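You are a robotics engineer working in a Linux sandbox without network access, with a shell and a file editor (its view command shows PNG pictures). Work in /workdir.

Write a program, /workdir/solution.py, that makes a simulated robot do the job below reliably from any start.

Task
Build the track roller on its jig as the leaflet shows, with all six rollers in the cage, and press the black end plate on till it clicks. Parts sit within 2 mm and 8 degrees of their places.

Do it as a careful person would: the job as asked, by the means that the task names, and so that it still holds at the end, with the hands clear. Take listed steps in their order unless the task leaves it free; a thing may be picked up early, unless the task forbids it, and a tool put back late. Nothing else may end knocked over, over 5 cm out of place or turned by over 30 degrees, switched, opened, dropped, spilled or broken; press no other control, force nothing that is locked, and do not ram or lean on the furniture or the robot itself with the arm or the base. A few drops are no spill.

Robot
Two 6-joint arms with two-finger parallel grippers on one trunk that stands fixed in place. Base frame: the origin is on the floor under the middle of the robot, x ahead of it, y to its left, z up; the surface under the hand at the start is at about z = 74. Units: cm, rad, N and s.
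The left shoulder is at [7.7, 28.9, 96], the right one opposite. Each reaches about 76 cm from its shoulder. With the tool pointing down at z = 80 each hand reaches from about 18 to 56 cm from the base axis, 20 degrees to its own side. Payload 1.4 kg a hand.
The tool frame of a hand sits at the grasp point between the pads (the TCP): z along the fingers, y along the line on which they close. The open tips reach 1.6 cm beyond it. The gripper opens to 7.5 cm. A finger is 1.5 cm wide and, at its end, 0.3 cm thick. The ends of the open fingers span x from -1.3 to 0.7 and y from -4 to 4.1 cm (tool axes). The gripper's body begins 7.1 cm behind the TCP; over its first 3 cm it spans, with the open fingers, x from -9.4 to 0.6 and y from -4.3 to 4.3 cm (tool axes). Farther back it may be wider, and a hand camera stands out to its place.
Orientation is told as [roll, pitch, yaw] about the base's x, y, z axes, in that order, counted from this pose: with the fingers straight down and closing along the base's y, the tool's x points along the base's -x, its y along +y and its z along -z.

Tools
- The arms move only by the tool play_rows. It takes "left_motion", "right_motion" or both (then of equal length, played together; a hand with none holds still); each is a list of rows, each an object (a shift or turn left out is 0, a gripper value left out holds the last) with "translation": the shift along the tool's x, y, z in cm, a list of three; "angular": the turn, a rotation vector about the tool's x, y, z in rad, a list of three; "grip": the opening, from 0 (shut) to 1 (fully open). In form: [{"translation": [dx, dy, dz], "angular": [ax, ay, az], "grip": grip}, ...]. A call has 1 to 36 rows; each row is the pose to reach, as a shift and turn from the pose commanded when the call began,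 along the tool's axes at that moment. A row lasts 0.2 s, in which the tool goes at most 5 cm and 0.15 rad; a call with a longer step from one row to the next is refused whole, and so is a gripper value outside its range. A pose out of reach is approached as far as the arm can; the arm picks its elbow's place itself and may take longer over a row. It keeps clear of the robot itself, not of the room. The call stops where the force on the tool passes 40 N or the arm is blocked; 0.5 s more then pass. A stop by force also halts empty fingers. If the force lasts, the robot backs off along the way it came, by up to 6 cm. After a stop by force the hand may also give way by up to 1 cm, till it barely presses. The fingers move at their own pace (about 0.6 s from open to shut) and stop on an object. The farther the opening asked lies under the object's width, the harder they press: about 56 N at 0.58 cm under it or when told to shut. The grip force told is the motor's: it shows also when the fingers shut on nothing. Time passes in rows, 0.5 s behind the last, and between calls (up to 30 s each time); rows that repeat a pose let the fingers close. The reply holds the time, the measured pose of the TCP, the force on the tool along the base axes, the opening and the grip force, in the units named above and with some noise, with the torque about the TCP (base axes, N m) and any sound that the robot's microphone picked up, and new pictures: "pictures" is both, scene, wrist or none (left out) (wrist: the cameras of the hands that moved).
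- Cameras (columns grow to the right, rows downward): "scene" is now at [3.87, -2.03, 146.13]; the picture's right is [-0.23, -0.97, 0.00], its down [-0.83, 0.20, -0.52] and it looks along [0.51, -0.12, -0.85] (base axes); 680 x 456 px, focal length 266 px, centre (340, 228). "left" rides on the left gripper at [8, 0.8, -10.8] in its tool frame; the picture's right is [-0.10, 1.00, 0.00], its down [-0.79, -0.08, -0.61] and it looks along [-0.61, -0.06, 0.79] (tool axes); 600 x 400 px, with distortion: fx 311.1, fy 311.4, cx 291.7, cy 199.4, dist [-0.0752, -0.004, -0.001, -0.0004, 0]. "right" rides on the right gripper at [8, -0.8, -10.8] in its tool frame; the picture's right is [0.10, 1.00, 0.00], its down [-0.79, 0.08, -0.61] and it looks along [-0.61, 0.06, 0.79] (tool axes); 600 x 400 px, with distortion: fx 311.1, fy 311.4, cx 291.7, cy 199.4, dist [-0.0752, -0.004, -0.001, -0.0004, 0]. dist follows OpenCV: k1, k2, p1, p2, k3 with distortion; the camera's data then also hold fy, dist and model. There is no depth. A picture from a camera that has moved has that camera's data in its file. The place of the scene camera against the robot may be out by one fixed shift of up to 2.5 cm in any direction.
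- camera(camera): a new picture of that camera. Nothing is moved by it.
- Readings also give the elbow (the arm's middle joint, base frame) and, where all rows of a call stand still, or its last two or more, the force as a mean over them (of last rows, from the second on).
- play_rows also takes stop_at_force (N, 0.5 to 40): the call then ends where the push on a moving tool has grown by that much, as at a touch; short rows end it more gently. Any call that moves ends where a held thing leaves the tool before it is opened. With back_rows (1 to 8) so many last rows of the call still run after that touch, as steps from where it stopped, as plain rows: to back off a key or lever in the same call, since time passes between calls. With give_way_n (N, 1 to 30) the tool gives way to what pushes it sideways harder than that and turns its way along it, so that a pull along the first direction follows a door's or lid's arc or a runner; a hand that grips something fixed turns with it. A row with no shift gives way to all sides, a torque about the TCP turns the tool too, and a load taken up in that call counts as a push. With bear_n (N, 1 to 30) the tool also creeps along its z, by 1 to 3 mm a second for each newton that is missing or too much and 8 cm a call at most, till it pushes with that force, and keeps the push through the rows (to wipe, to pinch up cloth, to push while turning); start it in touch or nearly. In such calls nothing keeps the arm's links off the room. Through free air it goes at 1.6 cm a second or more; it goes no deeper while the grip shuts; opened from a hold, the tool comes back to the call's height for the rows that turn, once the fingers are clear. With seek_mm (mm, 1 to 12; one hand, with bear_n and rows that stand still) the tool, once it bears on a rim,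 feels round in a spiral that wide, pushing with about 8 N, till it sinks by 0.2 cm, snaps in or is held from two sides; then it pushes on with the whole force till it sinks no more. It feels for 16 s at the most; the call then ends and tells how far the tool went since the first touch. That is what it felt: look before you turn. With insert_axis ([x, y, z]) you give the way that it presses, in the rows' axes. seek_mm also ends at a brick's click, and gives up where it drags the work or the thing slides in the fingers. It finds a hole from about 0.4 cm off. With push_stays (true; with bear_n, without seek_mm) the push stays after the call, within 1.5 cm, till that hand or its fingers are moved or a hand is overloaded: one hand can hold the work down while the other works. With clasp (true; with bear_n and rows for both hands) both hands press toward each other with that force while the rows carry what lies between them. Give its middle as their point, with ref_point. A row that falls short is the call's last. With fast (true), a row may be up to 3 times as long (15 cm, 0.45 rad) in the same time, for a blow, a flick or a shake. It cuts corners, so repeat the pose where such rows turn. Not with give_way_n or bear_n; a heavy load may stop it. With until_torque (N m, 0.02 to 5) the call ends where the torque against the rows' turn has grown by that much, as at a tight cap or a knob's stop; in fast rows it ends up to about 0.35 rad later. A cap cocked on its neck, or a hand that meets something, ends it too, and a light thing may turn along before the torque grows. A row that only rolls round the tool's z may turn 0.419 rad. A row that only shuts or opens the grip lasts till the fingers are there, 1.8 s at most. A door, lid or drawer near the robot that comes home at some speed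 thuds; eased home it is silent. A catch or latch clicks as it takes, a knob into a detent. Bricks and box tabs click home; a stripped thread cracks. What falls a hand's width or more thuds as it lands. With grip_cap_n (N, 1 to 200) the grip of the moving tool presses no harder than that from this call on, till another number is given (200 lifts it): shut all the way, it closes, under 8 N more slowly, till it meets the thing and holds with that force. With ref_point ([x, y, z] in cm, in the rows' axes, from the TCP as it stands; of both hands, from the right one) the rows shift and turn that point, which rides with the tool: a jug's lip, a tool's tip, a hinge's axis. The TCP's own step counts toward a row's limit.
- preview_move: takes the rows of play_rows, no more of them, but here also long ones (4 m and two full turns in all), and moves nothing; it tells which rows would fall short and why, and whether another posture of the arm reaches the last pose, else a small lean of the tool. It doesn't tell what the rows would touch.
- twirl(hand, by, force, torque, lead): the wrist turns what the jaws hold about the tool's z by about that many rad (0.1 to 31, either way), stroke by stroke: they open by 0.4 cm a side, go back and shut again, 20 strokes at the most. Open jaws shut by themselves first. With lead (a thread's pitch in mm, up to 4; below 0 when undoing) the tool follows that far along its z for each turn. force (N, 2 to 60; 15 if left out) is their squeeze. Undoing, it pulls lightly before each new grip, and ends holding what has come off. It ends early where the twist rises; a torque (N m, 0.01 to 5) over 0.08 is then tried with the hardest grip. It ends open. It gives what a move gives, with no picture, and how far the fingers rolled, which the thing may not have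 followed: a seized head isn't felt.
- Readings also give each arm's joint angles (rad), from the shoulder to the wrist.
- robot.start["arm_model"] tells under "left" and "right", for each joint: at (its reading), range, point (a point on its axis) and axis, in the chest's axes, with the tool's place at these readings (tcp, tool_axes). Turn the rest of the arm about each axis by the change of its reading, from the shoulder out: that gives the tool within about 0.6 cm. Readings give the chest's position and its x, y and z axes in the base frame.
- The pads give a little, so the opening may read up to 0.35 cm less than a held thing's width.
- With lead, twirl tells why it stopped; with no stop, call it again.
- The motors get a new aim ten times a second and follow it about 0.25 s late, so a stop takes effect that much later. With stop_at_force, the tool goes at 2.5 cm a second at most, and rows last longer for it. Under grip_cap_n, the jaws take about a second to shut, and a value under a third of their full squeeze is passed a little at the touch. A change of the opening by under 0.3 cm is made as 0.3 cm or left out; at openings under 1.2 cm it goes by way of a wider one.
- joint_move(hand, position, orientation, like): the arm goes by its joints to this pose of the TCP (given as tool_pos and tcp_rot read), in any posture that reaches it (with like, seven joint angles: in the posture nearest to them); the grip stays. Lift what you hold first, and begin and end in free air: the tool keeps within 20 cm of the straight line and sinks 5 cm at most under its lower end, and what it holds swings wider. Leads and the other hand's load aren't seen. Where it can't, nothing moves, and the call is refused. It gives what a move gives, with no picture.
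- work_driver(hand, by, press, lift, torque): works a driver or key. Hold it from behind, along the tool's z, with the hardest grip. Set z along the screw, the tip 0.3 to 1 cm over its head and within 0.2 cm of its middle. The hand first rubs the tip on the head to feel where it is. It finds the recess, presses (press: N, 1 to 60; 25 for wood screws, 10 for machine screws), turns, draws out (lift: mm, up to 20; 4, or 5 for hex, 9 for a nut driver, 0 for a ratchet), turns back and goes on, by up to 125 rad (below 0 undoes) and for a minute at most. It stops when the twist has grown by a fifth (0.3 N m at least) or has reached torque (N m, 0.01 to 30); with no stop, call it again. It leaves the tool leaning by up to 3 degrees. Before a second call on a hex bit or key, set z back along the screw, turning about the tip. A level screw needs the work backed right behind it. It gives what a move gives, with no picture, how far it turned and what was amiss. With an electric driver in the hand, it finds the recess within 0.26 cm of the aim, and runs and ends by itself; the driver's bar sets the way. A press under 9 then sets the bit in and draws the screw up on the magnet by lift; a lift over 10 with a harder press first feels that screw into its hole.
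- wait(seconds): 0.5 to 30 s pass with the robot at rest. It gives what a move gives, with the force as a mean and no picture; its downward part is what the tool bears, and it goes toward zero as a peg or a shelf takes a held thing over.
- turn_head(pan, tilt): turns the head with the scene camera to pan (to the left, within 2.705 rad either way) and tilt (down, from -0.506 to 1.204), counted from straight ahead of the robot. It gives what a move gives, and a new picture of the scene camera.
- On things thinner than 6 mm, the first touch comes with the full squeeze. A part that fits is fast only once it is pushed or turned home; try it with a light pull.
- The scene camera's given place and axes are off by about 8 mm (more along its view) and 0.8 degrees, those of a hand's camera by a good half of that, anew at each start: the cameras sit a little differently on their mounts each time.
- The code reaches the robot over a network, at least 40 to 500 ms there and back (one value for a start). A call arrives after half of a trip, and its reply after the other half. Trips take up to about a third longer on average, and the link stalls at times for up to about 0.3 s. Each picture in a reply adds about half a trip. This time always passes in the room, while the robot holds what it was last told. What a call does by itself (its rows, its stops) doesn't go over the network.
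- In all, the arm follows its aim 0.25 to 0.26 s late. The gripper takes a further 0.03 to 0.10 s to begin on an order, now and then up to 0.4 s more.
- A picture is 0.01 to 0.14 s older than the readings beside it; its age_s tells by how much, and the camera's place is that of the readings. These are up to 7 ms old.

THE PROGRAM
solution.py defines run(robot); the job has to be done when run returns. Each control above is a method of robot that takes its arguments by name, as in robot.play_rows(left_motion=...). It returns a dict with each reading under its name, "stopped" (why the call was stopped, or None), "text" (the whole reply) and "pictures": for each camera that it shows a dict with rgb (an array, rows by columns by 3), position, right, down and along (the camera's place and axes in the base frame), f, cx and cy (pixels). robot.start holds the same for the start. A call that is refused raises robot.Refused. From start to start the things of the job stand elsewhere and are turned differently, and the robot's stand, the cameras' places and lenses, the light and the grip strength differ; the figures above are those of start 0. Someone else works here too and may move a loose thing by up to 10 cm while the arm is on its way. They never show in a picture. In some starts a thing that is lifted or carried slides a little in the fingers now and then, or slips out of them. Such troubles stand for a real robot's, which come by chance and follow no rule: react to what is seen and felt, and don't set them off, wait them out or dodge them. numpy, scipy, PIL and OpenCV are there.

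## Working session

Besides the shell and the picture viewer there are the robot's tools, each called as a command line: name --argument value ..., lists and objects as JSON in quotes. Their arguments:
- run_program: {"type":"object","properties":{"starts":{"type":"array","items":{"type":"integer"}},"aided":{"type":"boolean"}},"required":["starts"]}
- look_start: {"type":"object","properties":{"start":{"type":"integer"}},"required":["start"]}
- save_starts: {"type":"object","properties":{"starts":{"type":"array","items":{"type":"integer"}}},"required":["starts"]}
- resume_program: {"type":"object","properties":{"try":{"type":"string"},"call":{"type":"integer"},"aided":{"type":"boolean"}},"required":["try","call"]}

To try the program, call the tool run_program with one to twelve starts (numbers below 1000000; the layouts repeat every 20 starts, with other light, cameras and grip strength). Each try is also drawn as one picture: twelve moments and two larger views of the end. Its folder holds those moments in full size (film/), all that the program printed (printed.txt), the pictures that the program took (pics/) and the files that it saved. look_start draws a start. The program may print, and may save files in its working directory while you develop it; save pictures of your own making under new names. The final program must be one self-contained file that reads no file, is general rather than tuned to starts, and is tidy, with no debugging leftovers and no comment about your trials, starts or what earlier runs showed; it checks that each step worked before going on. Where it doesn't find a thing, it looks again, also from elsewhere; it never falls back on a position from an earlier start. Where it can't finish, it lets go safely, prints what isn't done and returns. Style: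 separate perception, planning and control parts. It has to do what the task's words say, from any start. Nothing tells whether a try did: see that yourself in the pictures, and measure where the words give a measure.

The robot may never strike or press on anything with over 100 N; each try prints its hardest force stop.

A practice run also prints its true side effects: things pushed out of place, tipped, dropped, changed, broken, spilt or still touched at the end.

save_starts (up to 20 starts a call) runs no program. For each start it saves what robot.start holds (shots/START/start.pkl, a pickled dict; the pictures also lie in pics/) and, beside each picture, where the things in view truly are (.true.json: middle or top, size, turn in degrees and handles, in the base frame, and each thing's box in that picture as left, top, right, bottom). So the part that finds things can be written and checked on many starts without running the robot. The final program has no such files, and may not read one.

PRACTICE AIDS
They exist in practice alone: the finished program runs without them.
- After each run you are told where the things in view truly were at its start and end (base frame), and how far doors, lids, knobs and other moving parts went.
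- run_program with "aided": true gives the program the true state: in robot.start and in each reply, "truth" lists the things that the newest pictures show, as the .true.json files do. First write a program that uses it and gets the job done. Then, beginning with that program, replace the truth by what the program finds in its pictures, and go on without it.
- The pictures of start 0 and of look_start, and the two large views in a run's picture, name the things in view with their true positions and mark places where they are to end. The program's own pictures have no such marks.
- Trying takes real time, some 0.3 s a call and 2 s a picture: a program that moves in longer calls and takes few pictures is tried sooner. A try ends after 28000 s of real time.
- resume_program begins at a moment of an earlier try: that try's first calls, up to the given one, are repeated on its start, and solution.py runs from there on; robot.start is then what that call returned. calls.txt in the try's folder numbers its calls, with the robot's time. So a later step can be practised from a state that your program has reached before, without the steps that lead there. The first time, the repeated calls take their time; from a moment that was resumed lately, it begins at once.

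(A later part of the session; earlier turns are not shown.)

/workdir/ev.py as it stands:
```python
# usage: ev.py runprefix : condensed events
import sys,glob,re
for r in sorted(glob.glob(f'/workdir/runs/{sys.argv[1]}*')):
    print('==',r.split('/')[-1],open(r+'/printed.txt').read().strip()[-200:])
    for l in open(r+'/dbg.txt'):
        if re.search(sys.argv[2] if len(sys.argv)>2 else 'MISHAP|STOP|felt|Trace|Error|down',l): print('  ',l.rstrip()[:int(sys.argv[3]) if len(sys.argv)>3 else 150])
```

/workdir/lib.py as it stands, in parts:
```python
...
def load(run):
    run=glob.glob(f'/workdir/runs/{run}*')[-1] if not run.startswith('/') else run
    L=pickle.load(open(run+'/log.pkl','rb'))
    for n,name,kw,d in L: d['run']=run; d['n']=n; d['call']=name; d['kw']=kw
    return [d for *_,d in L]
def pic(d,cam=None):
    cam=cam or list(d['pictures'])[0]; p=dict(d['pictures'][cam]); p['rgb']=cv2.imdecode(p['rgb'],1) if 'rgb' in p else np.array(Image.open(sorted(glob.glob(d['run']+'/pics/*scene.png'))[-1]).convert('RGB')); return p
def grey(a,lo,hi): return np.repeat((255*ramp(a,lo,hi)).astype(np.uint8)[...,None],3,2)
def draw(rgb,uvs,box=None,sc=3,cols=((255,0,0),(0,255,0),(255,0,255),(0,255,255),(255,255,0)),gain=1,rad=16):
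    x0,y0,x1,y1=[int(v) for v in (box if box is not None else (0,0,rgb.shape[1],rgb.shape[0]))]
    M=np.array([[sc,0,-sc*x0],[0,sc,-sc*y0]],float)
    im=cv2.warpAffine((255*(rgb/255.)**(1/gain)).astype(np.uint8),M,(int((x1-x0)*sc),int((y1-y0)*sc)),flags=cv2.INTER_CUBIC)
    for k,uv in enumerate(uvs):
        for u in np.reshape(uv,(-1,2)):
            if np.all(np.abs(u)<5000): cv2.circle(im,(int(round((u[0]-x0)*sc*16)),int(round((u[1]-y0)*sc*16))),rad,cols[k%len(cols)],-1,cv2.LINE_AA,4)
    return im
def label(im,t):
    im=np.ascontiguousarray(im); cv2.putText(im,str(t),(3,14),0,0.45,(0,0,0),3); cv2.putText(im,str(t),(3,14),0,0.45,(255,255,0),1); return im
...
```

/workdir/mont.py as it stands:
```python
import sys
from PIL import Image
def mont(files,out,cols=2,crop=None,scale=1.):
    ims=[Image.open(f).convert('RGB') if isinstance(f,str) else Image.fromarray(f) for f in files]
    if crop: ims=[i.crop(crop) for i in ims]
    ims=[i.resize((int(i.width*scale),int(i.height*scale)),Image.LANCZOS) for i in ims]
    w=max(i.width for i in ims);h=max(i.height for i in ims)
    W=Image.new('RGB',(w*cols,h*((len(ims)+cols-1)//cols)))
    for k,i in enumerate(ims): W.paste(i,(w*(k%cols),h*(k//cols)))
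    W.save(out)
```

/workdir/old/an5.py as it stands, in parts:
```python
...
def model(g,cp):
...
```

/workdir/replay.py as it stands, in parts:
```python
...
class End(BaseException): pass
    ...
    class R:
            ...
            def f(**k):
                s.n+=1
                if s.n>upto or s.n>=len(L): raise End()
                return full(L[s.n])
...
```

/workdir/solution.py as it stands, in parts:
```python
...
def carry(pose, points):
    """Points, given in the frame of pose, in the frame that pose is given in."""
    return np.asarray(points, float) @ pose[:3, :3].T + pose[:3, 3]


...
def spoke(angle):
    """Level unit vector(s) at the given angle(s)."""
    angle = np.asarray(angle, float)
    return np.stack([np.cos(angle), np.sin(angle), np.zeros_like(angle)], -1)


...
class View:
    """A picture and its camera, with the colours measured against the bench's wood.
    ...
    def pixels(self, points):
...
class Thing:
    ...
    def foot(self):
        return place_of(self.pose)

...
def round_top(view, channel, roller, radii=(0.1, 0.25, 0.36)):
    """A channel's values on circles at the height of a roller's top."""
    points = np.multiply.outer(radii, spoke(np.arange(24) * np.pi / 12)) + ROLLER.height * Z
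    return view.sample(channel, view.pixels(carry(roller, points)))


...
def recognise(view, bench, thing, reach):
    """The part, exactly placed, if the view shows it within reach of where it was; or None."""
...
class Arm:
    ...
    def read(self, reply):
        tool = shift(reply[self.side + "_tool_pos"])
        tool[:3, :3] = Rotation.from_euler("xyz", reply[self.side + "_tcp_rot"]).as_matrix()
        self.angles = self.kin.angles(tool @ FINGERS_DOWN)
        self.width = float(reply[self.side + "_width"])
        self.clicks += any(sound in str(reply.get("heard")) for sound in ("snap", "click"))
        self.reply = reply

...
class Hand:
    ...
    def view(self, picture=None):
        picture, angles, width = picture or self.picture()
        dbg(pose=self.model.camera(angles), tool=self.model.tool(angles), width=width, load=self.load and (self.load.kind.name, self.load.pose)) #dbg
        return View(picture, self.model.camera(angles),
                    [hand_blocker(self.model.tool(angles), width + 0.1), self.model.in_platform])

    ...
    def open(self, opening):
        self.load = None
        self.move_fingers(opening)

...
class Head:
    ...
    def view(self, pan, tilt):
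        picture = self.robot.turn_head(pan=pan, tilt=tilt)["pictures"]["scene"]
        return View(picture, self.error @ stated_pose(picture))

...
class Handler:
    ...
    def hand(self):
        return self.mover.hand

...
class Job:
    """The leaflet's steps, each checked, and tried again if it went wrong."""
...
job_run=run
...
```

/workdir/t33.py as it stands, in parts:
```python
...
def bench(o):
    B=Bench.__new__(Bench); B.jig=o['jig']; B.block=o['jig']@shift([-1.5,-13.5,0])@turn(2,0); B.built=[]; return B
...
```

run_program --starts '[1864]'

```text
start 1864: the program ran to its end; ended at 2107 s after 688 calls; force stops 0; side effects: none; picture: runs/047_start1864/film.png
truly, at the start (base frame, cm): flanged inner race middle [44.1, -28.2, 75.8], turned -156.0 degrees; brass cage middle [42.4, 4.7, 74.9], turned 153.0 degrees; steel tyre middle [33.3, 3.5, 75.2], turned 74.0 degrees; bearing roller middle [51.2, -17.0, 75.0], turned 131.0 degrees; bearing roller middle [32.1, -27.2, 75.0], turned -135.0 degrees; bearing roller middle [50.4, -0.2, 75.0], turned 174.0 degrees; bearing roller middle [46.1, -20.5, 75.0], turned 173.0 degrees; bearing roller middle [24.6, 0.1, 75.0], turned -124.0 degrees; black end plate middle [45.3, -13.0, 74.4], turned -12.0 degrees; roller block middle [32.3, -20.0, 74.6], turned -90.0 degrees; green steel type middle [34.9, -35.3, 77.0], turned -90.0 degrees; purple steel type middle [39.7, -35.3, 77.0], turned -90.0 degrees; red steel type middle [34.9, -39.7, 77.0], turned 0.0 degrees; type block middle [37.3, -37.5, 75.1], turned -90.0 degrees; white steel type middle [39.7, -39.7, 77.0], turned -180.0 degrees; blue hose plug middle [32.9, 26.4, 74.7], turned -180.0 degrees
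truly, at the end (base frame, cm): flanged inner race middle [33.8, -6.5, 77.8], turned -116.0 degrees; brass cage middle [33.7, -6.5, 77.4], turned 150.0 degrees; steel tyre middle [33.7, -6.6, 77.7], turned 54.0 degrees; bearing roller middle [32.3, -5.6, 77.8], turned -11.0 degrees; bearing roller middle [35.2, -7.3, 77.8], turned 105.0 degrees; bearing roller middle [32.3, -7.3, 77.8], turned -54.0 degrees; bearing roller middle [33.8, -4.8, 77.8], turned -29.0 degrees; bearing roller middle [35.2, -5.7, 77.8], turned -175.0 degrees; black end plate middle [45.3, -13.0, 74.4], turned -12.0 degrees; red hose plug middle [28.4, 41.9, 74.7], turned -180.0 degrees; red steel type middle [34.9, -39.7, 77.0], turned 0.0 degrees; green steel type middle [34.9, -35.3, 77.0], turned -90.0 degrees; white steel type middle [39.7, -39.7, 77.0], turned -180.0 degrees; type block middle [37.3, -37.5, 75.1], turned -90.0 degrees; green hose plug middle [23.9, 28.9, 74.7], turned -180.0 degrees; purple steel type middle [39.7, -35.3, 77.0], turned -90.0 degrees
Not done: no roller is to be found; not fitted: 1 x roller, 1 x end plate.
```

```bash
cd /workdir; python ev.py 047 'TAKE|MISHAP|recognise|calibrated|locate' 150 | tail -60
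```

```text
   428 recognise roller [33.6 -41.2 74.0] 1.00 [[1.00 [1.2 0.1 0.0]]]
   428 locate roller 0.52 1.00 [5.5 -0.6 -0.0]
   432 recognise roller [45.8 -11.4 74.0] 0.45 []
   448 recognise roller [47.0 -16.4 74.0] 0.65 [[0.41 [0.5 1.1 0.0]]]
   448 locate roller 0.29 1.00 [0.2 0.0 0.0]
   470 recognise roller [57.2 -3.5 74.0] 0.42 []
   475 recognise roller [48.2 -13.3 74.0] 0.53 []
   510 recognise roller [43.5 -16.9 74.0] 0.39 []
   514 recognise roller [53.6 -20.5 74.0] 0.39 []
   519 recognise roller [43.4 27.1 74.0] 0.76 []
   524 recognise roller [56.5 -7.3 74.0] 0.38 []
   557 recognise roller [36.6 -38.4 74.0] 0.88 []
   561 recognise roller [52.6 -34.4 74.0] 0.70 []
   566 recognise roller [54.2 -24.4 74.0] 0.75 []
   571 recognise roller [38.6 -42.0 74.0] 0.85 [[1.00 [0.9 1.1 0.0]]]
   571 locate roller 0.42 1.00 [3.3 -1.9 -0.0]
   575 recognise roller [53.6 -33.0 74.0] 0.32 []
   579 recognise roller [16.6 -14.8 74.0] 0.88 [[0.93 [0.2 0.1 0.0]]]
   579 locate roller 0.52 1.00 [0.3 0.5 0.0]
   583 recognise roller [33.2 -37.2 74.0] 1.00 [[0.42 [1.6 -0.2 0.0]]]
   583 locate roller 0.31 1.00 [6.0 4.7 0.0]
   587 recognise roller [35.8 -40.8 74.0] 1.00 [[1.00 [-1.3 -0.4 0.0]]]
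   587 locate roller 0.44 1.00 [-5.9 -0.6 -0.0]
   591 recognise roller [35.8 -35.8 74.0] 1.00 [[0.98 [1.1 -1.6 0.0]] [0.59 [-1.4 -1.1 0.0]] [0.42 [-0.3 -1.6 0.0]]]
   591 locate roller 0.46 1.00 [5.3 -5.1 0.0]
   595 recognise roller [51.8 -23.4 74.0] 0.86 []
   599 recognise roller [37.0 -42.8 74.0] 1.00 []
   603 recognise roller [43.4 -37.8 74.0] 0.95 []
   621 recognise end plate [35.7 -6.9 74.8] 1.00 []
   621 recognise end plate [35.7 -6.9 74.8] 1.00 []
   621 recognise end plate [35.7 -6.9 74.8] 1.00 []
   621 recognise end plate [35.7 -6.9 74.8] 1.00 []
   637 recognise end plate [35.8 -7.4 74.8] 1.00 []
   637 recognise end plate [35.8 -7.4 74.8] 1.00 []
   637 recognise end plate [35.8 -7.4 74.8] 1.00 []
   637 recognise end plate [35.8 -7.4 74.8] 1.00 []
   637 recognise end plate [32.4 -8.6 74.8] 1.00 []
   637 recognise end plate [32.4 -8.6 74.8] 1.00 []
   637 recognise end plate [32.4 -8.6 74.8] 1.00 []
   637 recognise end plate [32.4 -8.6 74.8] 1.00 []
   654 recognise end plate [32.3 -9.0 74.8] 1.00 []
   654 recognise end plate [32.3 -9.0 74.8] 1.00 []
   654 recognise end plate [32.3 -9.0 74.8] 1.00 []
   654 recognise end plate [32.3 -9.0 74.8] 1.00 []
   654 recognise end plate [34.3 -7.7 74.8] 1.00 []
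   654 recognise end plate [34.3 -7.7 74.8] 1.00 []
   654 recognise end plate [34.3 -7.7 74.8] 1.00 []
   654 recognise end plate [34.3 -7.7 74.8] 1.00 []
   670 recognise end plate [34.0 -8.2 74.8] 1.00 []
   670 recognise end plate [34.0 -8.2 74.8] 1.00 []
   670 recognise end plate [34.0 -8.2 74.8] 1.00 []
   670 recognise end plate [34.0 -8.2 74.8] 1.00 []
   670 recognise end plate [35.3 -8.8 74.8] 1.00 []
   670 recognise end plate [35.3 -8.8 74.8] 1.00 []
   670 recognise end plate [35.3 -8.8 74.8] 1.00 []
   670 recognise end plate [35.3 -8.8 74.8] 1.00 []
   686 recognise end plate [35.6 -8.8 74.8] 1.00 []
   686 recognise end plate [35.6 -8.8 74.8] 1.00 []
   686 recognise end plate [35.6 -8.8 74.8] 1.00 []
   686 recognise end plate [35.6 -8.8 74.8] 1.00 []
```

```bash
cd /workdir; awk '$1>=300 && $1<=690' runs/047_start1864/dbg.txt | grep -v -E ' (jig|turned|load|gap) ' | cut -c1-170 | uniq | head -120; cat src/e3_astray.py
```

```text
303 work roller 0.00 0.84 0.92 [-0.7 -0.1 -0.3 0.0 -0.7 -0.0]
303 work roller 1.26 0.65 1.00 [-0.7 0.1 11.5 -0.1 -0.6 0.0]
303 work roller 2.10 0.57 1.00 [-1.9 -0.2 19.9 0.2 -1.8 0.0]
308 recognise roller [51.2 -18.4 74.0] 0.94 [[1.00 [0.3 -0.2 0.0]]]
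308 locate roller 0.88 1.00 [-0.8 -0.0 0.0]
308 TAKE roller [51.4 -18.6 74.0] right 2.00 [290.0 0.0] [150.0 0.0]
313 locate roller 0.70 1.00 [-0.8 -0.2 0.0]
313   off [1.7 -3.8 -0.6]
316 locate roller 0.62 1.00 [0.0 0.0 0.0]
316   off [0.4 0.2 -1.1]
318   shut 1.02 [1.0 0.7 1.2]
324   off [1.3 -0.6 24.7]
329   off [0.8 -0.4 14.6]
332   off [-0.6 0.0 16.0]
333   in 0.35 [0.4 -0.3 0.3] [0.20 0.60 0.60]
334   in 0.00 [0.9 0.1 1.8] [0.80 -0.20 1.60]
337   caught 0.00 72.59
343 work roller 0.00 0.71 1.00 [0.7 -0.4 -0.8 0.3 0.7 0.0]
343 work roller 1.26 0.71 1.00 [0.7 -0.4 12.0 0.4 0.7 -0.0]
343 work roller 2.10 0.58 1.00 [0.6 -0.3 19.7 0.3 0.7 -0.0]
348 recognise roller [50.6 -1.6 74.0] 0.92 [[1.00 [0.1 0.0 0.0]]]
348 locate roller 0.60 1.00 [-0.2 -0.8 -0.0]
349 TAKE roller [50.7 -1.7 74.0] left 3.70 [80.0 -12.0] [210.0 -12.0]
353 locate roller 0.51 1.00 [-0.8 -0.2 0.0]
353   off [0.3 0.8 1.5]
355   shut 1.02 [-0.6 1.4 -2.0]
361   off [0.8 6.0 31.6]
365   off [-0.6 -0.3 14.8]
371   off [0.8 -0.4 16.2]
374   off [0.0 0.1 15.5]
375   in 0.35 [0.2 -0.5 -0.1] [0.10 -0.10 0.20]
376   in 0.00 [0.1 0.0 0.4] [0.10 0.40 0.20]
379   caught 0.00 68.35
385 work roller 0.00 0.69 1.00 [0.2 -0.2 0.1 0.2 0.2 0.0]
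385 work roller 1.26 0.73 1.00 [-0.3 -0.0 12.0 0.0 -0.3 0.0]
385 work roller 2.10 0.62 1.00 [0.6 -0.6 20.6 0.5 0.6 0.0]
390 recognise roller [16.6 -14.6 74.0] 0.75 [[0.99 [0.0 -0.3 0.0]]]
390 locate roller 0.56 1.00 [-0.9 -0.3 0.0]
394 recognise roller [50.8 19.2 74.0] 1.00 []
398 recognise roller [16.6 -15.0 74.0] 0.95 [[0.96 [0.1 0.1 0.0]]]
398 locate roller 0.43 1.00 [2.7 5.5 -0.0]
404 recognise roller [32.8 -38.0 74.0] 1.00 [[0.68 [1.8 0.8 0.0]]]
404 locate roller 0.39 1.00 [6.6 -0.6 0.0]
408 recognise roller [35.0 -42.4 74.0] 1.00 [[1.00 [-0.5 1.3 0.0]]]
408 locate roller 0.52 1.00 [-0.5 2.6 0.0]
412 recognise roller [35.0 -37.0 74.0] 1.00 [[1.00 [-0.6 -0.2 0.0]]]
412 locate roller 0.33 1.00 [2.7 -0.8 0.0]
416 recognise roller [40.2 -41.2 74.0] 1.00 [[1.00 [-0.7 -0.2 0.0]]]
416 locate roller 0.53 1.00 [-2.8 2.1 0.0]
424 recognise roller [40.2 -37.0 74.0] 1.00 [[1.00 [-1.2 -0.3 0.0]]]
424 locate roller 0.46 1.00 [1.8 -0.1 0.0]
428 recognise roller [33.6 -41.2 74.0] 1.00 [[1.00 [1.2 0.1 0.0]]]
428 locate roller 0.52 1.00 [5.5 -0.6 -0.0]
432 recognise roller [45.8 -11.4 74.0] 0.45 []
448 recognise roller [47.0 -16.4 74.0] 0.65 [[0.41 [0.5 1.1 0.0]]]
448 locate roller 0.29 1.00 [0.2 0.0 0.0]
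470 recognise roller [57.2 -3.5 74.0] 0.42 []
475 recognise roller [48.2 -13.3 74.0] 0.53 []
510 recognise roller [43.5 -16.9 74.0] 0.39 []
514 recognise roller [53.6 -20.5 74.0] 0.39 []
519 recognise roller [43.4 27.1 74.0] 0.76 []
524 recognise roller [56.5 -7.3 74.0] 0.38 []
557 recognise roller [36.6 -38.4 74.0] 0.88 []
561 recognise roller [52.6 -34.4 74.0] 0.70 []
566 recognise roller [54.2 -24.4 74.0] 0.75 []
571 recognise roller [38.6 -42.0 74.0] 0.85 [[1.00 [0.9 1.1 0.0]]]
571 locate roller 0.42 1.00 [3.3 -1.9 -0.0]
575 recognise roller [53.6 -33.0 74.0] 0.32 []
579 recognise roller [16.6 -14.8 74.0] 0.88 [[0.93 [0.2 0.1 0.0]]]
579 locate roller 0.52 1.00 [0.3 0.5 0.0]
583 recognise roller [33.2 -37.2 74.0] 1.00 [[0.42 [1.6 -0.2 0.0]]]
583 locate roller 0.31 1.00 [6.0 4.7 0.0]
587 recognise roller [35.8 -40.8 74.0] 1.00 [[1.00 [-1.3 -0.4 0.0]]]
587 locate roller 0.44 1.00 [-5.9 -0.6 -0.0]
591 recognise roller [35.8 -35.8 74.0] 1.00 [[0.98 [1.1 -1.6 0.0]] [0.59 [-1.4 -1.1 0.0]] [0.42 [-0.3 -1.6 0.0]]]
591 locate roller 0.46 1.00 [5.3 -5.1 0.0]
595 recognise roller [51.8 -23.4 74.0] 0.86 []
599 recognise roller [37.0 -42.8 74.0] 1.00 []
603 recognise roller [43.4 -37.8 74.0] 0.95 []
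621 recognise end plate [35.7 -6.9 74.8] 1.00 []
621 rummage roller 0.08 [1.7 0.9 4.9] 68.31 None
637 recognise end plate [35.8 -7.4 74.8] 1.00 []
637 rummage roller 0.06 [1.7 0.4 1.8] 14.72 None
637 recognise end plate [32.4 -8.6 74.8] 1.00 []
637 rummage roller 0.08 [-1.7 -0.8 5.0] 78.22 None
654 recognise end plate [32.3 -9.0 74.8] 1.00 []
654 rummage roller 0.07 [-1.7 -1.2 5.3] 34.26 None
654 recognise end plate [34.3 -7.7 74.8] 1.00 []
654 rummage roller 0.07 [0.3 0.1 5.8] 72.32 None
670 recognise end plate [34.0 -8.2 74.8] 1.00 []
670 rummage roller 0.08 [-0.0 -0.4 5.8] 88.25 None
670 recognise end plate [35.3 -8.8 74.8] 1.00 []
670 rummage roller 0.07 [1.3 -1.0 5.9] 11.49 None
686 recognise end plate [35.6 -8.8 74.8] 1.00 []
686 rummage roller 0.07 [1.6 -1.0 5.1] 71.03 None


# ======================================================================================
# Perception: parts that have fallen askew
# ======================================================================================


def edge_field(view, bench):
    """At each pixel an edge's clarity (0 to 1), as a complex number turned by twice the
    angle of the edge's normal. The edges of the jig and the work are left out."""
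    field = 0
    for channel, faintest in ((np.sqrt(view.light + 0.05), 0.02), (view.hue, 0.06)):
        across, down = (ndimage.gaussian_filter(channel, 0.8, order) for order in ((0, 1), (1, 0)))
        field = field + ((across + 1j * down) / faintest) ** 2
    strength, known = np.abs(field) + 1e-6, np.zeros_like(field)
    cores = [tubes(thing.pose, thing.kind.core) for thing in bench.built]
    cores.append(tubes(bench.jig, JIG_BODY))
    outlines = [(thing.pose, thing.kind.contour) for thing in bench.built]
    for pose, outline in [(bench.jig, jig_outline)] + outlines:
        _, pixels, normals, _ = OutlineFitter(view, outline, (), cores).lay_out(pose)
        for step in range(-3, 4):
            columns, rows = np.rint(pixels + step * normals[:, ::-1] * [1, -1]).astype(int).T
            known[rows, columns] = (normals @ [1, 1j]) ** 2
    known = 4 * ndimage.gaussian_filter(known, 1.3)
    agreement = (field * known.conj()).real / strength / np.maximum(np.abs(known), 1)
    explained = ramp(agreement, 0.3, 0.7)
    return field / (1 + strength) * strength / ndimage.maximum_filter(strength, 3) * (1 - explained)


class Silhouettes:
    """How a part shows from any angle to its axis. Points are complex numbers about its
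    middle, with its axis along the real ones: first those on its edges, then some within."""

    ON_EDGES, WITHIN, STEP = 48, 16, np.radians(3)
    COLOUR = 0.15

    def __init__(self, kind):
        aspects = [self.aspect(kind, angle)
                   for angle in np.arange(self.STEP / 2, np.pi + self.STEP, self.STEP)]
        self.points, self.normals, lengths = (np.array(column, np.complex64)
                                              for column in zip(*aspects))
        self.weights = np.sqrt(lengths.real / lengths.real.mean())

    def aspect(self, kind, angle):
        """The points, their edges' normals (at twice their angles), and the edges' length."""
        frame = shift(kind.height / 2 * Z) @ turn(1, angle)
        eye = carry(frame, 20 * Z)
        rows = kind.contour(eye)
        rays = rows[:, None, :3] + unit(eye - rows[:, None, :3]) * np.arange(0.05, 7, 0.05)[:, None]
        rows = rows[~tubes(np.eye(4), kind.core)(rays).any(1)]
        points, further = (local @ [-1, 1j, 0] / (1 - local[:, 2] / 20) for local in (
            carry(invert(frame), rows[:, :3] + way) for way in (0, 0.1 * rows[:, 3:6])))
        lengths = np.cumsum(np.abs(further - points))
        shares = (np.arange(self.ON_EDGES) + 0.5) / self.ON_EDGES
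        chosen = np.searchsorted(lengths, shares * lengths[-1])
        spots = np.random.default_rng(0).uniform(-1.4, 1.4, (600, 3)) * (X + Y) * kind.radius
        rays = carry(frame, spots[:, None] + np.arange(-3, 3, 0.1)[:, None] * Z)
        within = spots[tubes(np.eye(4), kind.bulk)(rays).any(1)] @ [-1, 1j, 0]
        return (np.r_[points[chosen], np.resize(within, self.WITHIN)],
                -np.exp(2j * np.angle(further - points))[chosen], lengths[-1])

    def scores(self, view, edges, off_colour, middles, axes):
        """How well a view bears out the part with each of the middles and axes. Edges that
        all run one way count for nothing, and the wrong colour takes off up to COLOUR."""
        ahead = unit(view.eye - middles)
        aspect = (np.arccos(np.clip((ahead * axes).sum(1), -1, 1)) / self.STEP).astype(int)
        side = unit(np.cross(axes, ahead))
        origin, up, right = ((view.pixels(middles + way) @ [1, 1j]).astype(np.complex64)[:, None]
                             for way in (0, np.cross(ahead, side), side))
        pixels = (origin + (up - origin) * self.points[aspect].real
                  + (right - origin) * self.points[aspect].imag)
        columns, rows = (np.clip(part + 0.5, 0, size - 1).astype(np.int32)
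                         for part, size in zip((pixels.real, pixels.imag), view.size))
        normals, count = self.normals[aspect] * np.exp(2j * np.angle(up - origin)), self.ON_EDGES
        support = (edges[rows[:, :count], columns[:, :count]] * normals.conj()).real
        return (self.weights[aspect] * (support.mean(1) - np.abs((support * normals).mean(1)))
                - self.COLOUR * off_colour[rows[:, count:], columns[:, count:]].mean(1))


class Rummage:
    """Finds a part that lies at any lean within reach of a point, from several views. Many
    random poses compete and are bettered step by step, while the edges are blurred ever less."""

    # How many poses go on, the blur in pixels, and the length of their steps.
    ROUNDS = ((6000, 3.0, 0.18), (3000, 2.5, 0.15), (1500, 2.0, 0.12), (800, 1.5, 0.09),
              (400, 1.2, 0.06), (200, 0.8, 0.05), (200, 0.6, 0.03), (200, 0.6, 0.02))

    def __init__(self, views, bench, kind, point, reach):
        self.views, self.bench, self.kind, self.silhouettes = views, bench, kind, Silhouettes(kind)
        self.point, self.reach, self.rng = point, reach, np.random.default_rng(0)
        above = TopView(views, point, reach + 7)
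        self.wood_round = partial(above.grid.lookup, above.ring("wood", 0, 3.6, 4.6))
        self.edges, self.off_colours = [], []
        self.found = [thing for thing in bench.obstacles()
                      if kind is ROLLER and thing.part is not ROLLER]
        for view in views:
            shown = np.pad(view.unblocked[2:-2, 2:-2], 2)
            colour = {CAGE: view.brass, ROLLER: view.steel}.get(kind, view.mirror)
            self.edges.append((edge_field(view, bench) * shown).astype(np.complex64))
            self.off_colours.append((1 - colour) * shown + 0.5 * (1 - shown))

    def poses(self, middles, axes):
        """Poses with these middles and axes, whose y is level."""
        leaning = (turn(2, np.arctan2(axes[:, 1], axes[:, 0]))
                   @ turn(1, np.arccos(np.clip(axes[:, 2], -1, 1))))
        return shift(middles) @ leaning @ shift(-self.kind.height / 2 * Z)

    def guesses(self, count=400000):
        """Middles and axes at which the part could rest on the bench or the work."""
        kind, random = self.kind, self.rng.random
        axes = unit(self.rng.normal(size=(count, 3)))
        middles = (self.point * (X + Y)
                   + self.reach * random((count, 1)) * spoke(2 * np.pi * random(count)))
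        lowest = np.max([radius * np.hypot(*axes.T[:2]) - (z - kind.height / 2) * axes[:, 2]
                         for radius, z in kind.corners], axis=0)
        lift = np.where(apart(middles, self.bench.axis) < kind.radius + 2.2,
                        5.2 * random(count), 1.2 * random(count) ** 2)
        return middles + (TABLE + lowest + lift)[:, None] * Z, axes

    def scores(self, middles, axes, edges):
        """The mean score in the views that show the spot, of which there should be two."""
        batches = np.array_split(np.arange(len(middles)), len(middles) // 4000 + 1)
        sights = list(zip(self.views, edges, self.off_colours))
        scores = np.hstack([[self.silhouettes.scores(*sight, middles[batch], axes[batch])
                             for sight in sights] for batch in batches])
        shown = np.array([view.has_clear(view.pixels(middles)) for view in self.views])
        gains = ((scores + Silhouettes.COLOUR) * shown).sum(0) / np.maximum(shown.sum(0), 2)
        return gains - Silhouettes.COLOUR + self.allowances(middles, axes)

    def allowances(self, middles, axes):
        """A part that has toppled on the bare wood mirrors it and shows faintly, which is made
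        up for. Beyond the bay, where other jobs' things lie, a part has to show more clearly."""
        off = np.abs(np.arccos(np.clip(axes[:, 2], -1, 1)) - self.kind.topple)
        toppled = ramp(-off, -0.15, -0.03) * ramp(self.wood_round(middles), 0.5, 0.75)
        return 0.05 * np.where(self.bench.beyond_bay(middles) > 1.5, -1, toppled)

    def penalties(self, middles, axes, play):
        """For reaching into the bench or the work by more than play, and for touching nothing."""
        depths = self.bench.depths(carried(self.poses(middles, axes), self.kind.skin)).max(1)
        return (0.5 * np.maximum(depths - play, 0) + 0.2 * np.maximum(-depths - play - 0.2, 0)
                + self.ruled_out(middles))

    def ruled_out(self, middles):
        """Where no part can be, something has been found before, or a bolt would pass for
        a roller."""
        bench = self.bench
        spots = [bench.grid.lookup(bench.scenery, middles), ~bench.in_range(middles),
                 (off_bolts(bench.jig, middles) < 0.9) & (self.kind is ROLLER)]
        spots += [apart(middles, thing.middle) < thing.kind.radius for thing in self.found]
        return np.any(spots, axis=0)

    def contest(self):
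        middles, axes = self.guesses()
        scale = np.sqrt(max(self.kind.radius, 1.2) / 2.6)
        for count, blur, step in self.ROUNDS:
            edges = [ndimage.gaussian_filter(field, scale * blur) * max(scale * blur, 1) ** 0.7
                     for field in self.edges]
            scores, play = self.scores(middles, axes, edges), 0.15 + 1.7 * step
            best = np.argsort(self.ruled_out(middles) - scores)[:4 * count]
            scores[best] -= self.penalties(middles[best], axes[best], play)
            best = best[np.argsort(-scores[best])[:count]]
            middles, axes, scores = middles[best], axes[best], scores[best]
            for _ in range(16):
                moved = middles + step * scale * self.rng.normal(size=middles.shape)
                turned = unit(axes + 0.5 * step / scale * self.rng.normal(size=axes.shape))
                trials = self.scores(moved, turned, edges)
                hopeful = trials > scores
                trials[hopeful] -= self.penalties(moved[hopeful], turned[hopeful], play)
                better = trials > scores
                middles[better], axes[better] = moved[better], turned[better]
                scores[better] = trials[better]
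        if self.kind in (TYRE, ROLLER):
            axes *= np.sign(axes[:, 2:])
        return Thing(self.kind, self.poses(middles, axes)[scores.argmax()], float(scores.max()))

    def look_alike(self, thing):
        """A large part of another kind that stands where the thing seems to lie, or None."""
        spot = upright(self.bench.ground(thing.middle))
        for kind, view in product(filter(self.bench.missing, PARTS), self.views):
            if kind not in (ROLLER, self.kind):
                other = recognise(view, self.bench, Thing(kind, spot), 2.2)
                if other and not self.ruled_out(other.middle):
                    return other
        return None

    def best(self):
        """The likeliest thing, apart from those found before."""
        thing = self.contest()
        other = self.look_alike(thing)
        dbg('rummage', self.kind.name, thing.score, thing.middle - self.bench.axis, np.degrees(lean_of(thing.pose)), other and other.kind.name) #dbg
        self.found.append(other or thing)
        return self.best() if other else thing
```

```bash
cd /workdir; cat > t77.py <<'E'
from replay import *
from mont import mont
ims=[]
import replay as R
run=glob.glob('/workdir/runs/047*')[-1]
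src=open(run+'/solution.py').read()
# hook
orig=R.replay
def hook(m):
    pass
L=[d for *_,d in pickle.load(open(run+'/log.pkl','rb'))]
from lib import *
L=load('047')
for n in (390,398,579):
    d=[d for d in L if d['n']<=n and d['pictures']][-1]; print(d['n'],[f[0] for f in d.get('fits',[])])
    ims.append(label(pic(d)['rgb'].copy(),d['n']))
mont(ims,'a.png',2)
E
python t77.py
```

```text
390 ['jig', 'roller']
398 ['jig', 'roller']
579 ['jig', 'roller']
```

View /workdir/a.png

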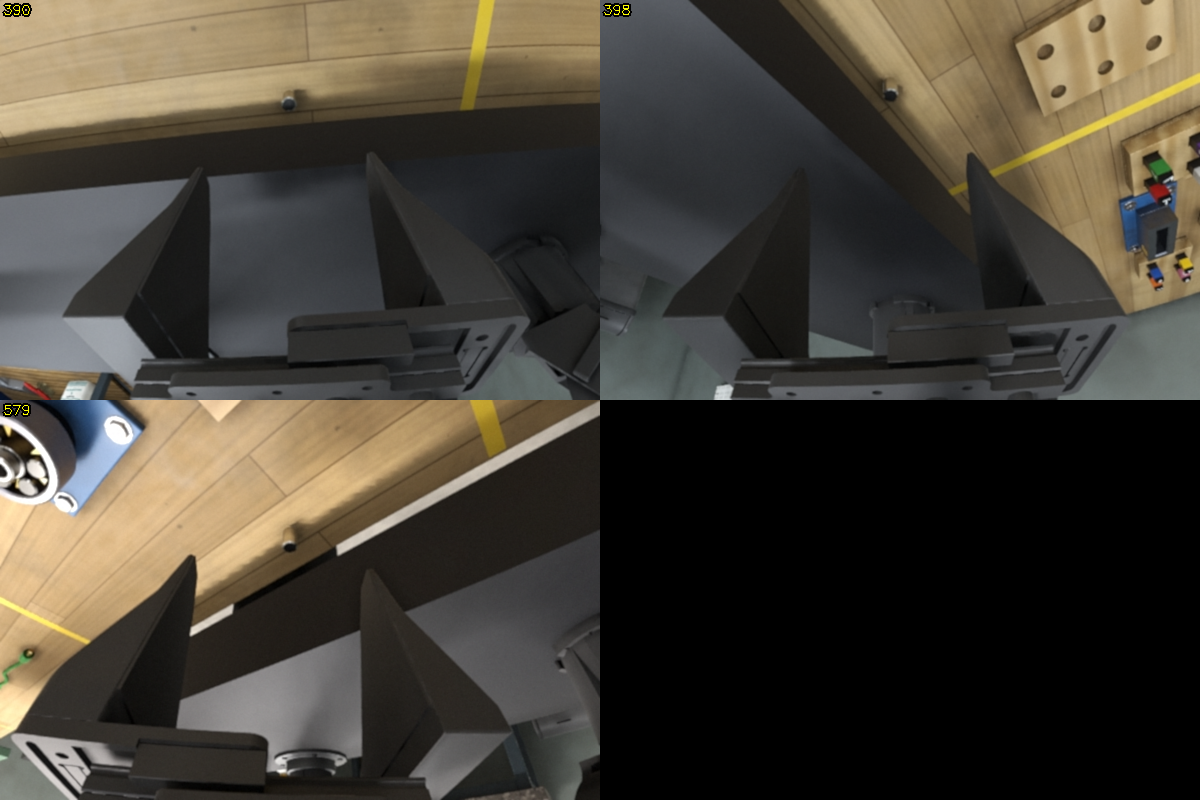

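```bash
cd /workdir; cat > t78.py <<'E'
# replay run, capturing recognise() inputs
import glob,pickle,cv2,sys,types,numpy as np
class End(BaseException): pass
def capture(run,upto=10**9):
    run=glob.glob(f'/workdir/runs/{run}*')[-1]; L=[d for *_,d in pickle.load(open(run+'/log.pkl','rb'))]
    def full(d):
        d=dict(d); d['pictures']={c:dict(p,rgb=cv2.imdecode(p['rgb'],1)) for c,p in d['pictures'].items()}; return d
    class R:
        start=full(L[0]); n=0; Refused=Exception
        def __getattr__(s,name):
            def f(**k):
                s.n+=1
                if s.n>upto or s.n>=len(L): raise End()
                return full(L[s.n])
            return f
    m=types.ModuleType('sol'); sys.modules['sol']=m; exec(compile(open(run+'/solution.py').read(),'sol','exec'),m.__dict__)
    m.dbg=lambda *a,**k:None; r=R(); out=[]; rec=m.recognise
    def hook(view,bench,thing,reach):
        res=rec(view,bench,thing,reach)
        if thing.part is m.ROLLER: out.append(dict(n=r.n,pose=view.pose.copy(),foot=thing.foot.copy(),jig=bench.jig,block=bench.block,built=[(t.kind.name,t.pose) for t in bench.built],res=res and (res.kind.name,res.pose),tool=m.job.mover.hand.tool,width=m.job.mover.hand.arm.width,origin=m.job.mover.hand.model.origin))
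        return res
    m.recognise=hook; init=m.Job.__init__
    def keep(s,r): m.job=s; init(s,r)
    m.Job.__init__=keep
    try: m.job_run(r)
    except End: pass
    return out
if __name__=='__main__':
    pickle.dump(capture(sys.argv[1],int(sys.argv[2])),open('cap.pkl','wb'))
E
time python t78.py 047 610
cat > t79.py <<'E'
from lib import *
L=load('047'); ims=[]
for c in pickle.load(open('cap.pkl','rb')):
    d=L[c['n']]
    if not d['pictures']: continue
    fits=[f for f in d.get('fits',[]) if f[0]=='roller']
    if not fits: continue
    p=pic(d); v=View(p,c['pose']); pose=fits[-1][1]
    l=round_top(v,v.light,pose); s=round_top(v,v.mirror,pose)
    print(c['n'],c['foot'],bool(c['res']),'light %.2f std %.3f lim %.3f mirror %.2f round %.2f'%(l.mean(),l.std(),0.15*(l.mean()+0.2),s.mean(),round_top(v,v.mirror,pose,(0.75,0.88)).mean()))
    if c['n'] in (390,398,579):
        u=v.pixels(carry(pose,2*Z)); box=(u[0]-25,u[1]-25,u[0]+25,u[1]+25)
        ring=[v.pixels(carry(pose,r*spoke(np.arange(24)*np.pi/12)+2*Z)) for r in (0.36,0.8)]
        ims+=[draw(p['rgb'],ring,box,7,gain=1.5),draw(grey(v.mirror,0,1),ring,box,7)]
mont(ims,'a.png',2)
E
python t79.py
```

```text
178 [ 32.2 -28.6  74. ] True light 0.74 std 0.035 lim 0.140 mirror 1.00 round 0.00
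222 [ 46.2 -22.2  74. ] True light 0.72 std 0.023 lim 0.138 mirror 1.00 round 0.00
264 [24.8 -1.  74. ] True light 0.87 std 0.037 lim 0.161 mirror 1.00 round 0.00
308 [ 51.2 -18.4  74. ] True light 0.75 std 0.036 lim 0.142 mirror 1.00 round 0.00
348 [50.6 -1.6 74. ] True light 1.30 std 0.068 lim 0.225 mirror 1.00 round 0.00
390 [ 16.6 -14.6  74. ] False light 0.30 std 0.088 lim 0.075 mirror 1.00 round 0.04
398 [ 16.6 -15.   74. ] False light 0.86 std 0.169 lim 0.160 mirror 0.29 round 0.23
404 [ 32.8 -38.   74. ] False light 0.43 std 0.365 lim 0.094 mirror 0.97 round 0.48
408 [ 35.  -42.4  74. ] False light 0.97 std 0.560 lim 0.175 mirror 1.00 round 0.48
412 [ 35. -37.  74.] False light 0.79 std 0.594 lim 0.149 mirror 1.00 round 0.45
416 [ 40.2 -41.2  74. ] False light 0.98 std 0.485 lim 0.177 mirror 1.00 round 0.42
424 [ 40.2 -37.   74. ] False light 0.85 std 0.545 lim 0.158 mirror 1.00 round 0.42
428 [ 33.6 -41.2  74. ] False light 0.40 std 0.338 lim 0.090 mirror 0.87 round 0.45
448 [ 47.  -16.4  74. ] False light 0.28 std 0.149 lim 0.073 mirror 1.00 round 0.65
571 [ 38.6 -42.   74. ] False light 0.73 std 0.466 lim 0.140 mirror 1.00 round 0.54
579 [ 16.6 -14.8  74. ] False light 0.14 std 0.113 lim 0.051 mirror 0.97 round 0.01
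583 [ 33.2 -37.2  74. ] False light 0.25 std 0.037 lim 0.068 mirror 0.53 round 0.45
587 [ 35.8 -40.8  74. ] False light 0.36 std 0.302 lim 0.083 mirror 0.84 round 0.40
591 [ 35.8 -35.8  74. ] False light 0.62 std 0.456 lim 0.124 mirror 0.97 round 0.44
real	1m15.722s
user	1m14.474s
sys	0m1.425s
```

View /workdir/a.png

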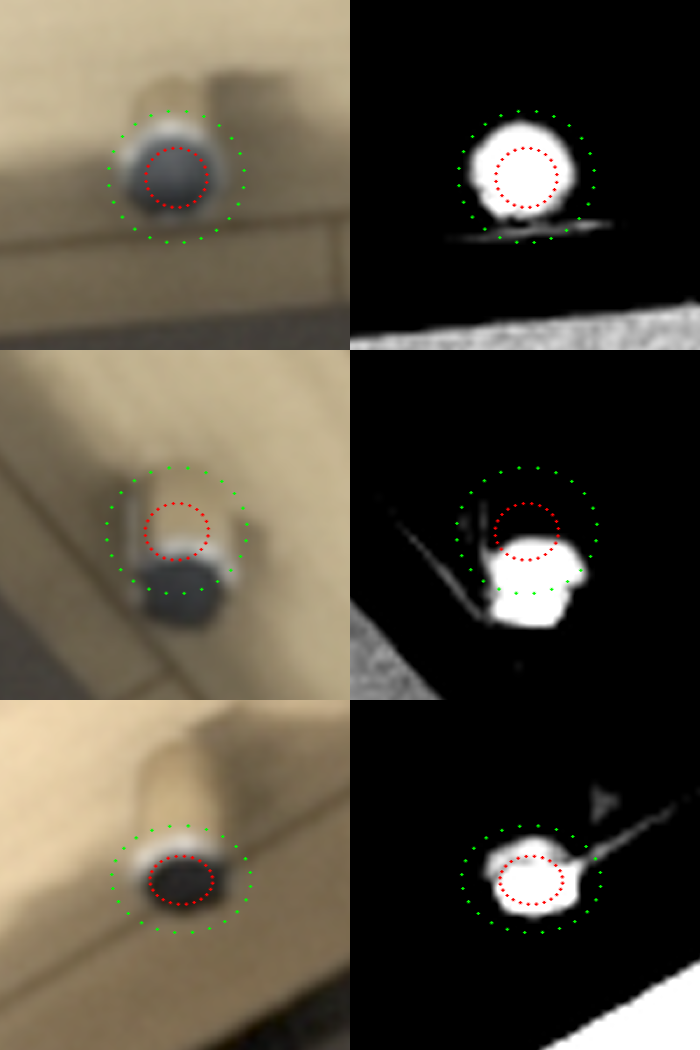

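```bash
cd /workdir; cat src/g_arm.py | sed -n 1,209p; nproc; ls -d runs/*/log.pkl | wc -l; ls -d runs/04*/log.pkl | tr '\n' ' '
```

```text
# ======================================================================================
# Control: moving the arms
# ======================================================================================


class Mishap(Exception):
    """A step went wrong in a way that another attempt may mend."""


class Arm:
    """Moves one arm along joint paths and makes up for the friction in its joints.

    Each joint is commanded ahead by what it trails, and exact poses are always entered
    from the same side. What is left of the error goes into the believed command.
    """

    TRAIL = np.array([0.004, 0.020, 0.010, 0.008, 0.010, 0.014])
    SIDEWAYS = np.array([1.0, 0, 0, 0, 1.0, 1.0])
    WIND_UP = 0.018
    ROWS_A_CALL = 36

    def __init__(self, robot, side):
        self.robot, self.side = robot, side
        self.kin = Kinematics(robot.start, side)
        self.grip, self.clicks = 1.0, 0
        self.read(robot.start)
        self.forget_command()

    def read(self, reply):
        tool = shift(reply[self.side + "_tool_pos"])
        tool[:3, :3] = Rotation.from_euler("xyz", reply[self.side + "_tcp_rot"]).as_matrix()
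        self.angles = self.kin.angles(tool @ FINGERS_DOWN)
        self.width = float(reply[self.side + "_width"])
        self.clicks += any(sound in str(reply.get("heard")) for sound in ("snap", "click"))
        self.reply = reply

    def forget_command(self):
        """After a stop the command is unknown: take it to be where the arm is."""
        self.command, self.goal = self.angles.copy(), self.angles.copy()
        self.course = np.zeros(6)

    def send(self, steps, **options):
        rows = [{"translation": step[:3].tolist(), "angular": step[3:].tolist(), "grip": self.grip}
                for step in steps]
        try:
            self.read(self.robot.play_rows(**{self.side + "_motion": rows}, **options))
        except self.robot.Refused as refusal:
            self.forget_command()
            raise Mishap(f"a move was refused: {refusal}") from refusal

    def press(self, force, back):
        """Bears along the fingers till something clicks, then eases the command back till
        the tool has come away by back."""
        clicks = self.clicks
        for _ in range(2):
            self.send(np.zeros((25, 6)), bear_n=force)
            dbg('  bear', self.reply[self.side + '_contact_force'], self.reply[self.side + '_tool_pos'], self.reply.get('heard')) #dbg
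            if self.clicks > clicks or self.reply["stopped"]:
                break
        pressed = self.kin.tool(self.angles)
        for _ in range(24):
            self.send(np.outer([0.4, 0.8, 1.2], np.r_[-Z, 0, 0, 0]))
            if step_between(pressed, self.kin.tool(self.angles))[2] < -back:
                break
        dbg('  back', self.reply[self.side + '_contact_force'], self.reply[self.side + '_tool_pos']) #dbg
        self.forget_command()

    def play(self, commands, **options):
        """Plays rows of joint commands. Tells whether they ran to their end."""
        commands = [row for start, end in zip([self.command] + commands, commands)
                    for row in self.rows_between(start, end, 4.4, 0.135)]
        for first in range(0, len(commands), self.ROWS_A_CALL):
            part = commands[first:first + self.ROWS_A_CALL]
            start = self.kin.tool(self.command)
            steps = [step_between(start, pose) for pose in self.kin.tool(np.array(part))]
            self.send(steps, **options)
            self.command = np.array(part[-1])
            short = ("out of reach" in self.reply["text"]
                     and np.abs(self.angles - self.command).max() > 0.06)
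            if self.reply["stopped"] or short:
                self.forget_command()
                return False
        return True

    def rows_between(self, start, end, pace, swing=0.075):
        """Joint rows from start to end, with at most pace cm and swing rad in each."""
        step = step_between(self.kin.tool(start), self.kin.tool(end))
        count = max(np.linalg.norm(step[:3]) / pace, np.linalg.norm(step[3:]) / swing,
                    np.abs(end - start).max() / swing)
        return list(np.linspace(start, end, int(count) + 2)[1:])

    def follow(self, rows, learn=0.0, **options):
        """Goes through joint rows, and makes up for that share of the error at the end."""
        commands, run = [], np.zeros(6)
        for row in rows:
            move = row - self.goal
            course = np.where(np.abs(move) > 4e-4, np.sign(move), self.course)
            run = np.where(course == self.course, run, 0) + np.abs(move)
            self.goal, self.course = row, course
            commands.append(row + course * self.TRAIL)
        if not self.play(commands + commands[-1:], **options):
            return False
        self.command = self.command + np.where(run > 0.012, self.angles - self.goal, 0) * learn
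        return True


class Hand:
    """An arm together with its model: it goes to true poses, grips and looks."""

    def __init__(self, robot, side):
        self.robot, self.side, self.arm = robot, side, Arm(robot, side)
        stated = stated_pose(robot.start["pictures"][side])
        self.model = ArmModel(self.arm.kin, invert(self.arm.kin.tool(self.arm.angles)) @ stated)
        self.rest = np.array([0.95 if side == "left" else -0.95, -0.15, 1.55, 1.6, 0, 0])
        self.load, self.errand = None, self.tool

    @property
    def tool(self):
        return self.model.tool(self.arm.angles)

    @property
    def aim(self):
        return self.model.tool(self.arm.goal)

    def angles(self, tools):
        return np.clip(self.model.angles(tools), *(self.arm.kin.limits + [0.005, -0.005]).T)

    def picture(self):
        self.arm.play([self.arm.command], pictures="wrist")
        return self.arm.reply["pictures"][self.side], self.arm.angles, self.arm.width

    def view(self, picture=None):
        picture, angles, width = picture or self.picture()
        dbg(pose=self.model.camera(angles), tool=self.model.tool(angles), width=width, load=self.load and (self.load.kind.name, self.load.pose)) #dbg
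        return View(picture, self.model.camera(angles),
                    [hand_blocker(self.model.tool(angles), width + 0.1), self.model.in_platform])

    @property
    def holds(self):
        return self.load is not None and self.arm.width > self.load.kind.grip_width - 0.6

    @property
    def carried(self):
        """The held part, where it now is in the room."""
        return Thing(self.load.kind, self.tool @ self.load.pose)

    def follow(self, rows, learn=1.0, **options):
        self.errand = self.model.tool(rows[-1])
        ran = self.arm.follow(rows, learn, **options)
        if self.load and not self.holds:
            raise Mishap(f"the {self.load.kind.name} left the fingers")
        if not ran:
            reason = self.arm.reply["stopped"] or "out of reach"
            raise Mishap(f"the {self.side} arm was stopped: {reason}")

    def line(self, start, end, pace):
        """Joint rows along the straight line between two sets of angles."""
        first = self.model.tool(start)
        step = step_between(first, self.model.tool(end))
        shares = np.linspace(0, 1, int(np.linalg.norm(step[:3]) / pace) + 2)[1:]
        rows = self.angles(np.array([first @ nudge(share * step) for share in shares]))
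        rows += np.outer(shares, end - rows[-1]) + np.outer(1 - shares, start - self.angles(first))
        return list(np.where(Arm.SIDEWAYS, start + np.outer(shares, end - start), rows))

    def above(self, angles, height=RISE):
        """The angles that lift the tool by height, slanting away from the platform if that
        is close. But for this, the joints that move the tool sideways stay as they are."""
        lifted = shift(height * Z) @ self.model.tool(angles)
        out = min(stand_off(self.model, lifted, skin(self.arm.width, self.load)), height)
        return self.angles(shift(out * X) @ lifted) + Arm.SIDEWAYS * (angles - self.angles(lifted))

    def rise(self, height):
        self.follow(self.line(self.arm.goal, self.above(self.arm.goal, max(height, 0)), 0.6), 0.0)

    def stroke(self, tool, pace=0.35, slant=0 * Z):
        """Goes down to a pose. The joints that move the tool sideways are left alone, but for
        making up the level offset slant."""
        end = self.angles(tool)
        end = np.where(Arm.SIDEWAYS, self.arm.goal + end - self.angles(shift(slant) @ tool), end)
        self.follow(self.line(self.arm.goal, end, pace), 0.0)

    def enter(self, tool, learn=1.0):
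        """Comes down to a nearby pose, with each joint arriving from its usual side."""
        end = self.angles(tool)
        top, wind_up = self.above(end), Arm.SIDEWAYS * Arm.WIND_UP
        below = place_of(tool)[2] + RISE - place_of(self.aim)[2]
        start = self.above(self.arm.goal, max(below - 1, 0))
        self.follow(self.line(self.arm.goal, start, 0.8)
                    + self.arm.rows_between(start, top - wind_up, 1.0)
                    + [top - share * wind_up for share in (1, 0.6, 0.25, 0)]
                    + self.line(top, end, 0.4), learn)

    def settle(self, tool, tolerance=0.05):
        """Enters a pose over again until the motors read that the fingertips are there."""
        for attempt in range(5):
            self.enter(tool, 0.5 if attempt else 1.0)
            off = apart(carry(self.tool, TIP * Z), carry(tool, TIP * Z))
            if off < tolerance * (1 + attempt / 3):
                return

    def open(self, opening):
        self.load = None
        self.move_fingers(opening)

    def move_fingers(self, opening, **options):
        self.arm.grip = opening / FULL_OPENING
        self.arm.play([self.arm.command] * 3, **options)
2
203
runs/040_start1405/log.pkl runs/040_start1409/log.pkl runs/040_start1412/log.pkl runs/040_start1415/log.pkl runs/040_start1417/log.pkl runs/040_start1418/log.pkl runs/041_start1412/log.pkl runs/041_start1415/log.pkl runs/041_start1418/log.pkl runs/041_start1423/log.pkl runs/041_start1427/log.pkl runs/041_start1434/log.pkl runs/042_start1440/log.pkl runs/042_start1441/log.pkl runs/042_start1442/log.pkl runs/042_start1443/log.pkl runs/042_start1446/log.pkl runs/042_start1448/log.pkl runs/042_start1450/log.pkl runs/042_start1452/log.pkl runs/042_start1453/log.pkl runs/042_start1454/log.pkl runs/042_start1457/log.pkl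 runs/042_start1474/log.pkl runs/044_start1312/log.pkl runs/044_start1446/log.pkl runs/044_start1453/log.pkl runs/044_start1457/log.pkl runs/044_start1474/log.pkl runs/044_start1608/log.pkl runs/044_start451/log.pkl runs/044_start460/log.pkl runs/045_start1312/log.pkl runs/045_start1446/log.pkl runs/045_start1457/log.pkl runs/045_start1474/log.pkl runs/047_start1864/log.pkl 
```

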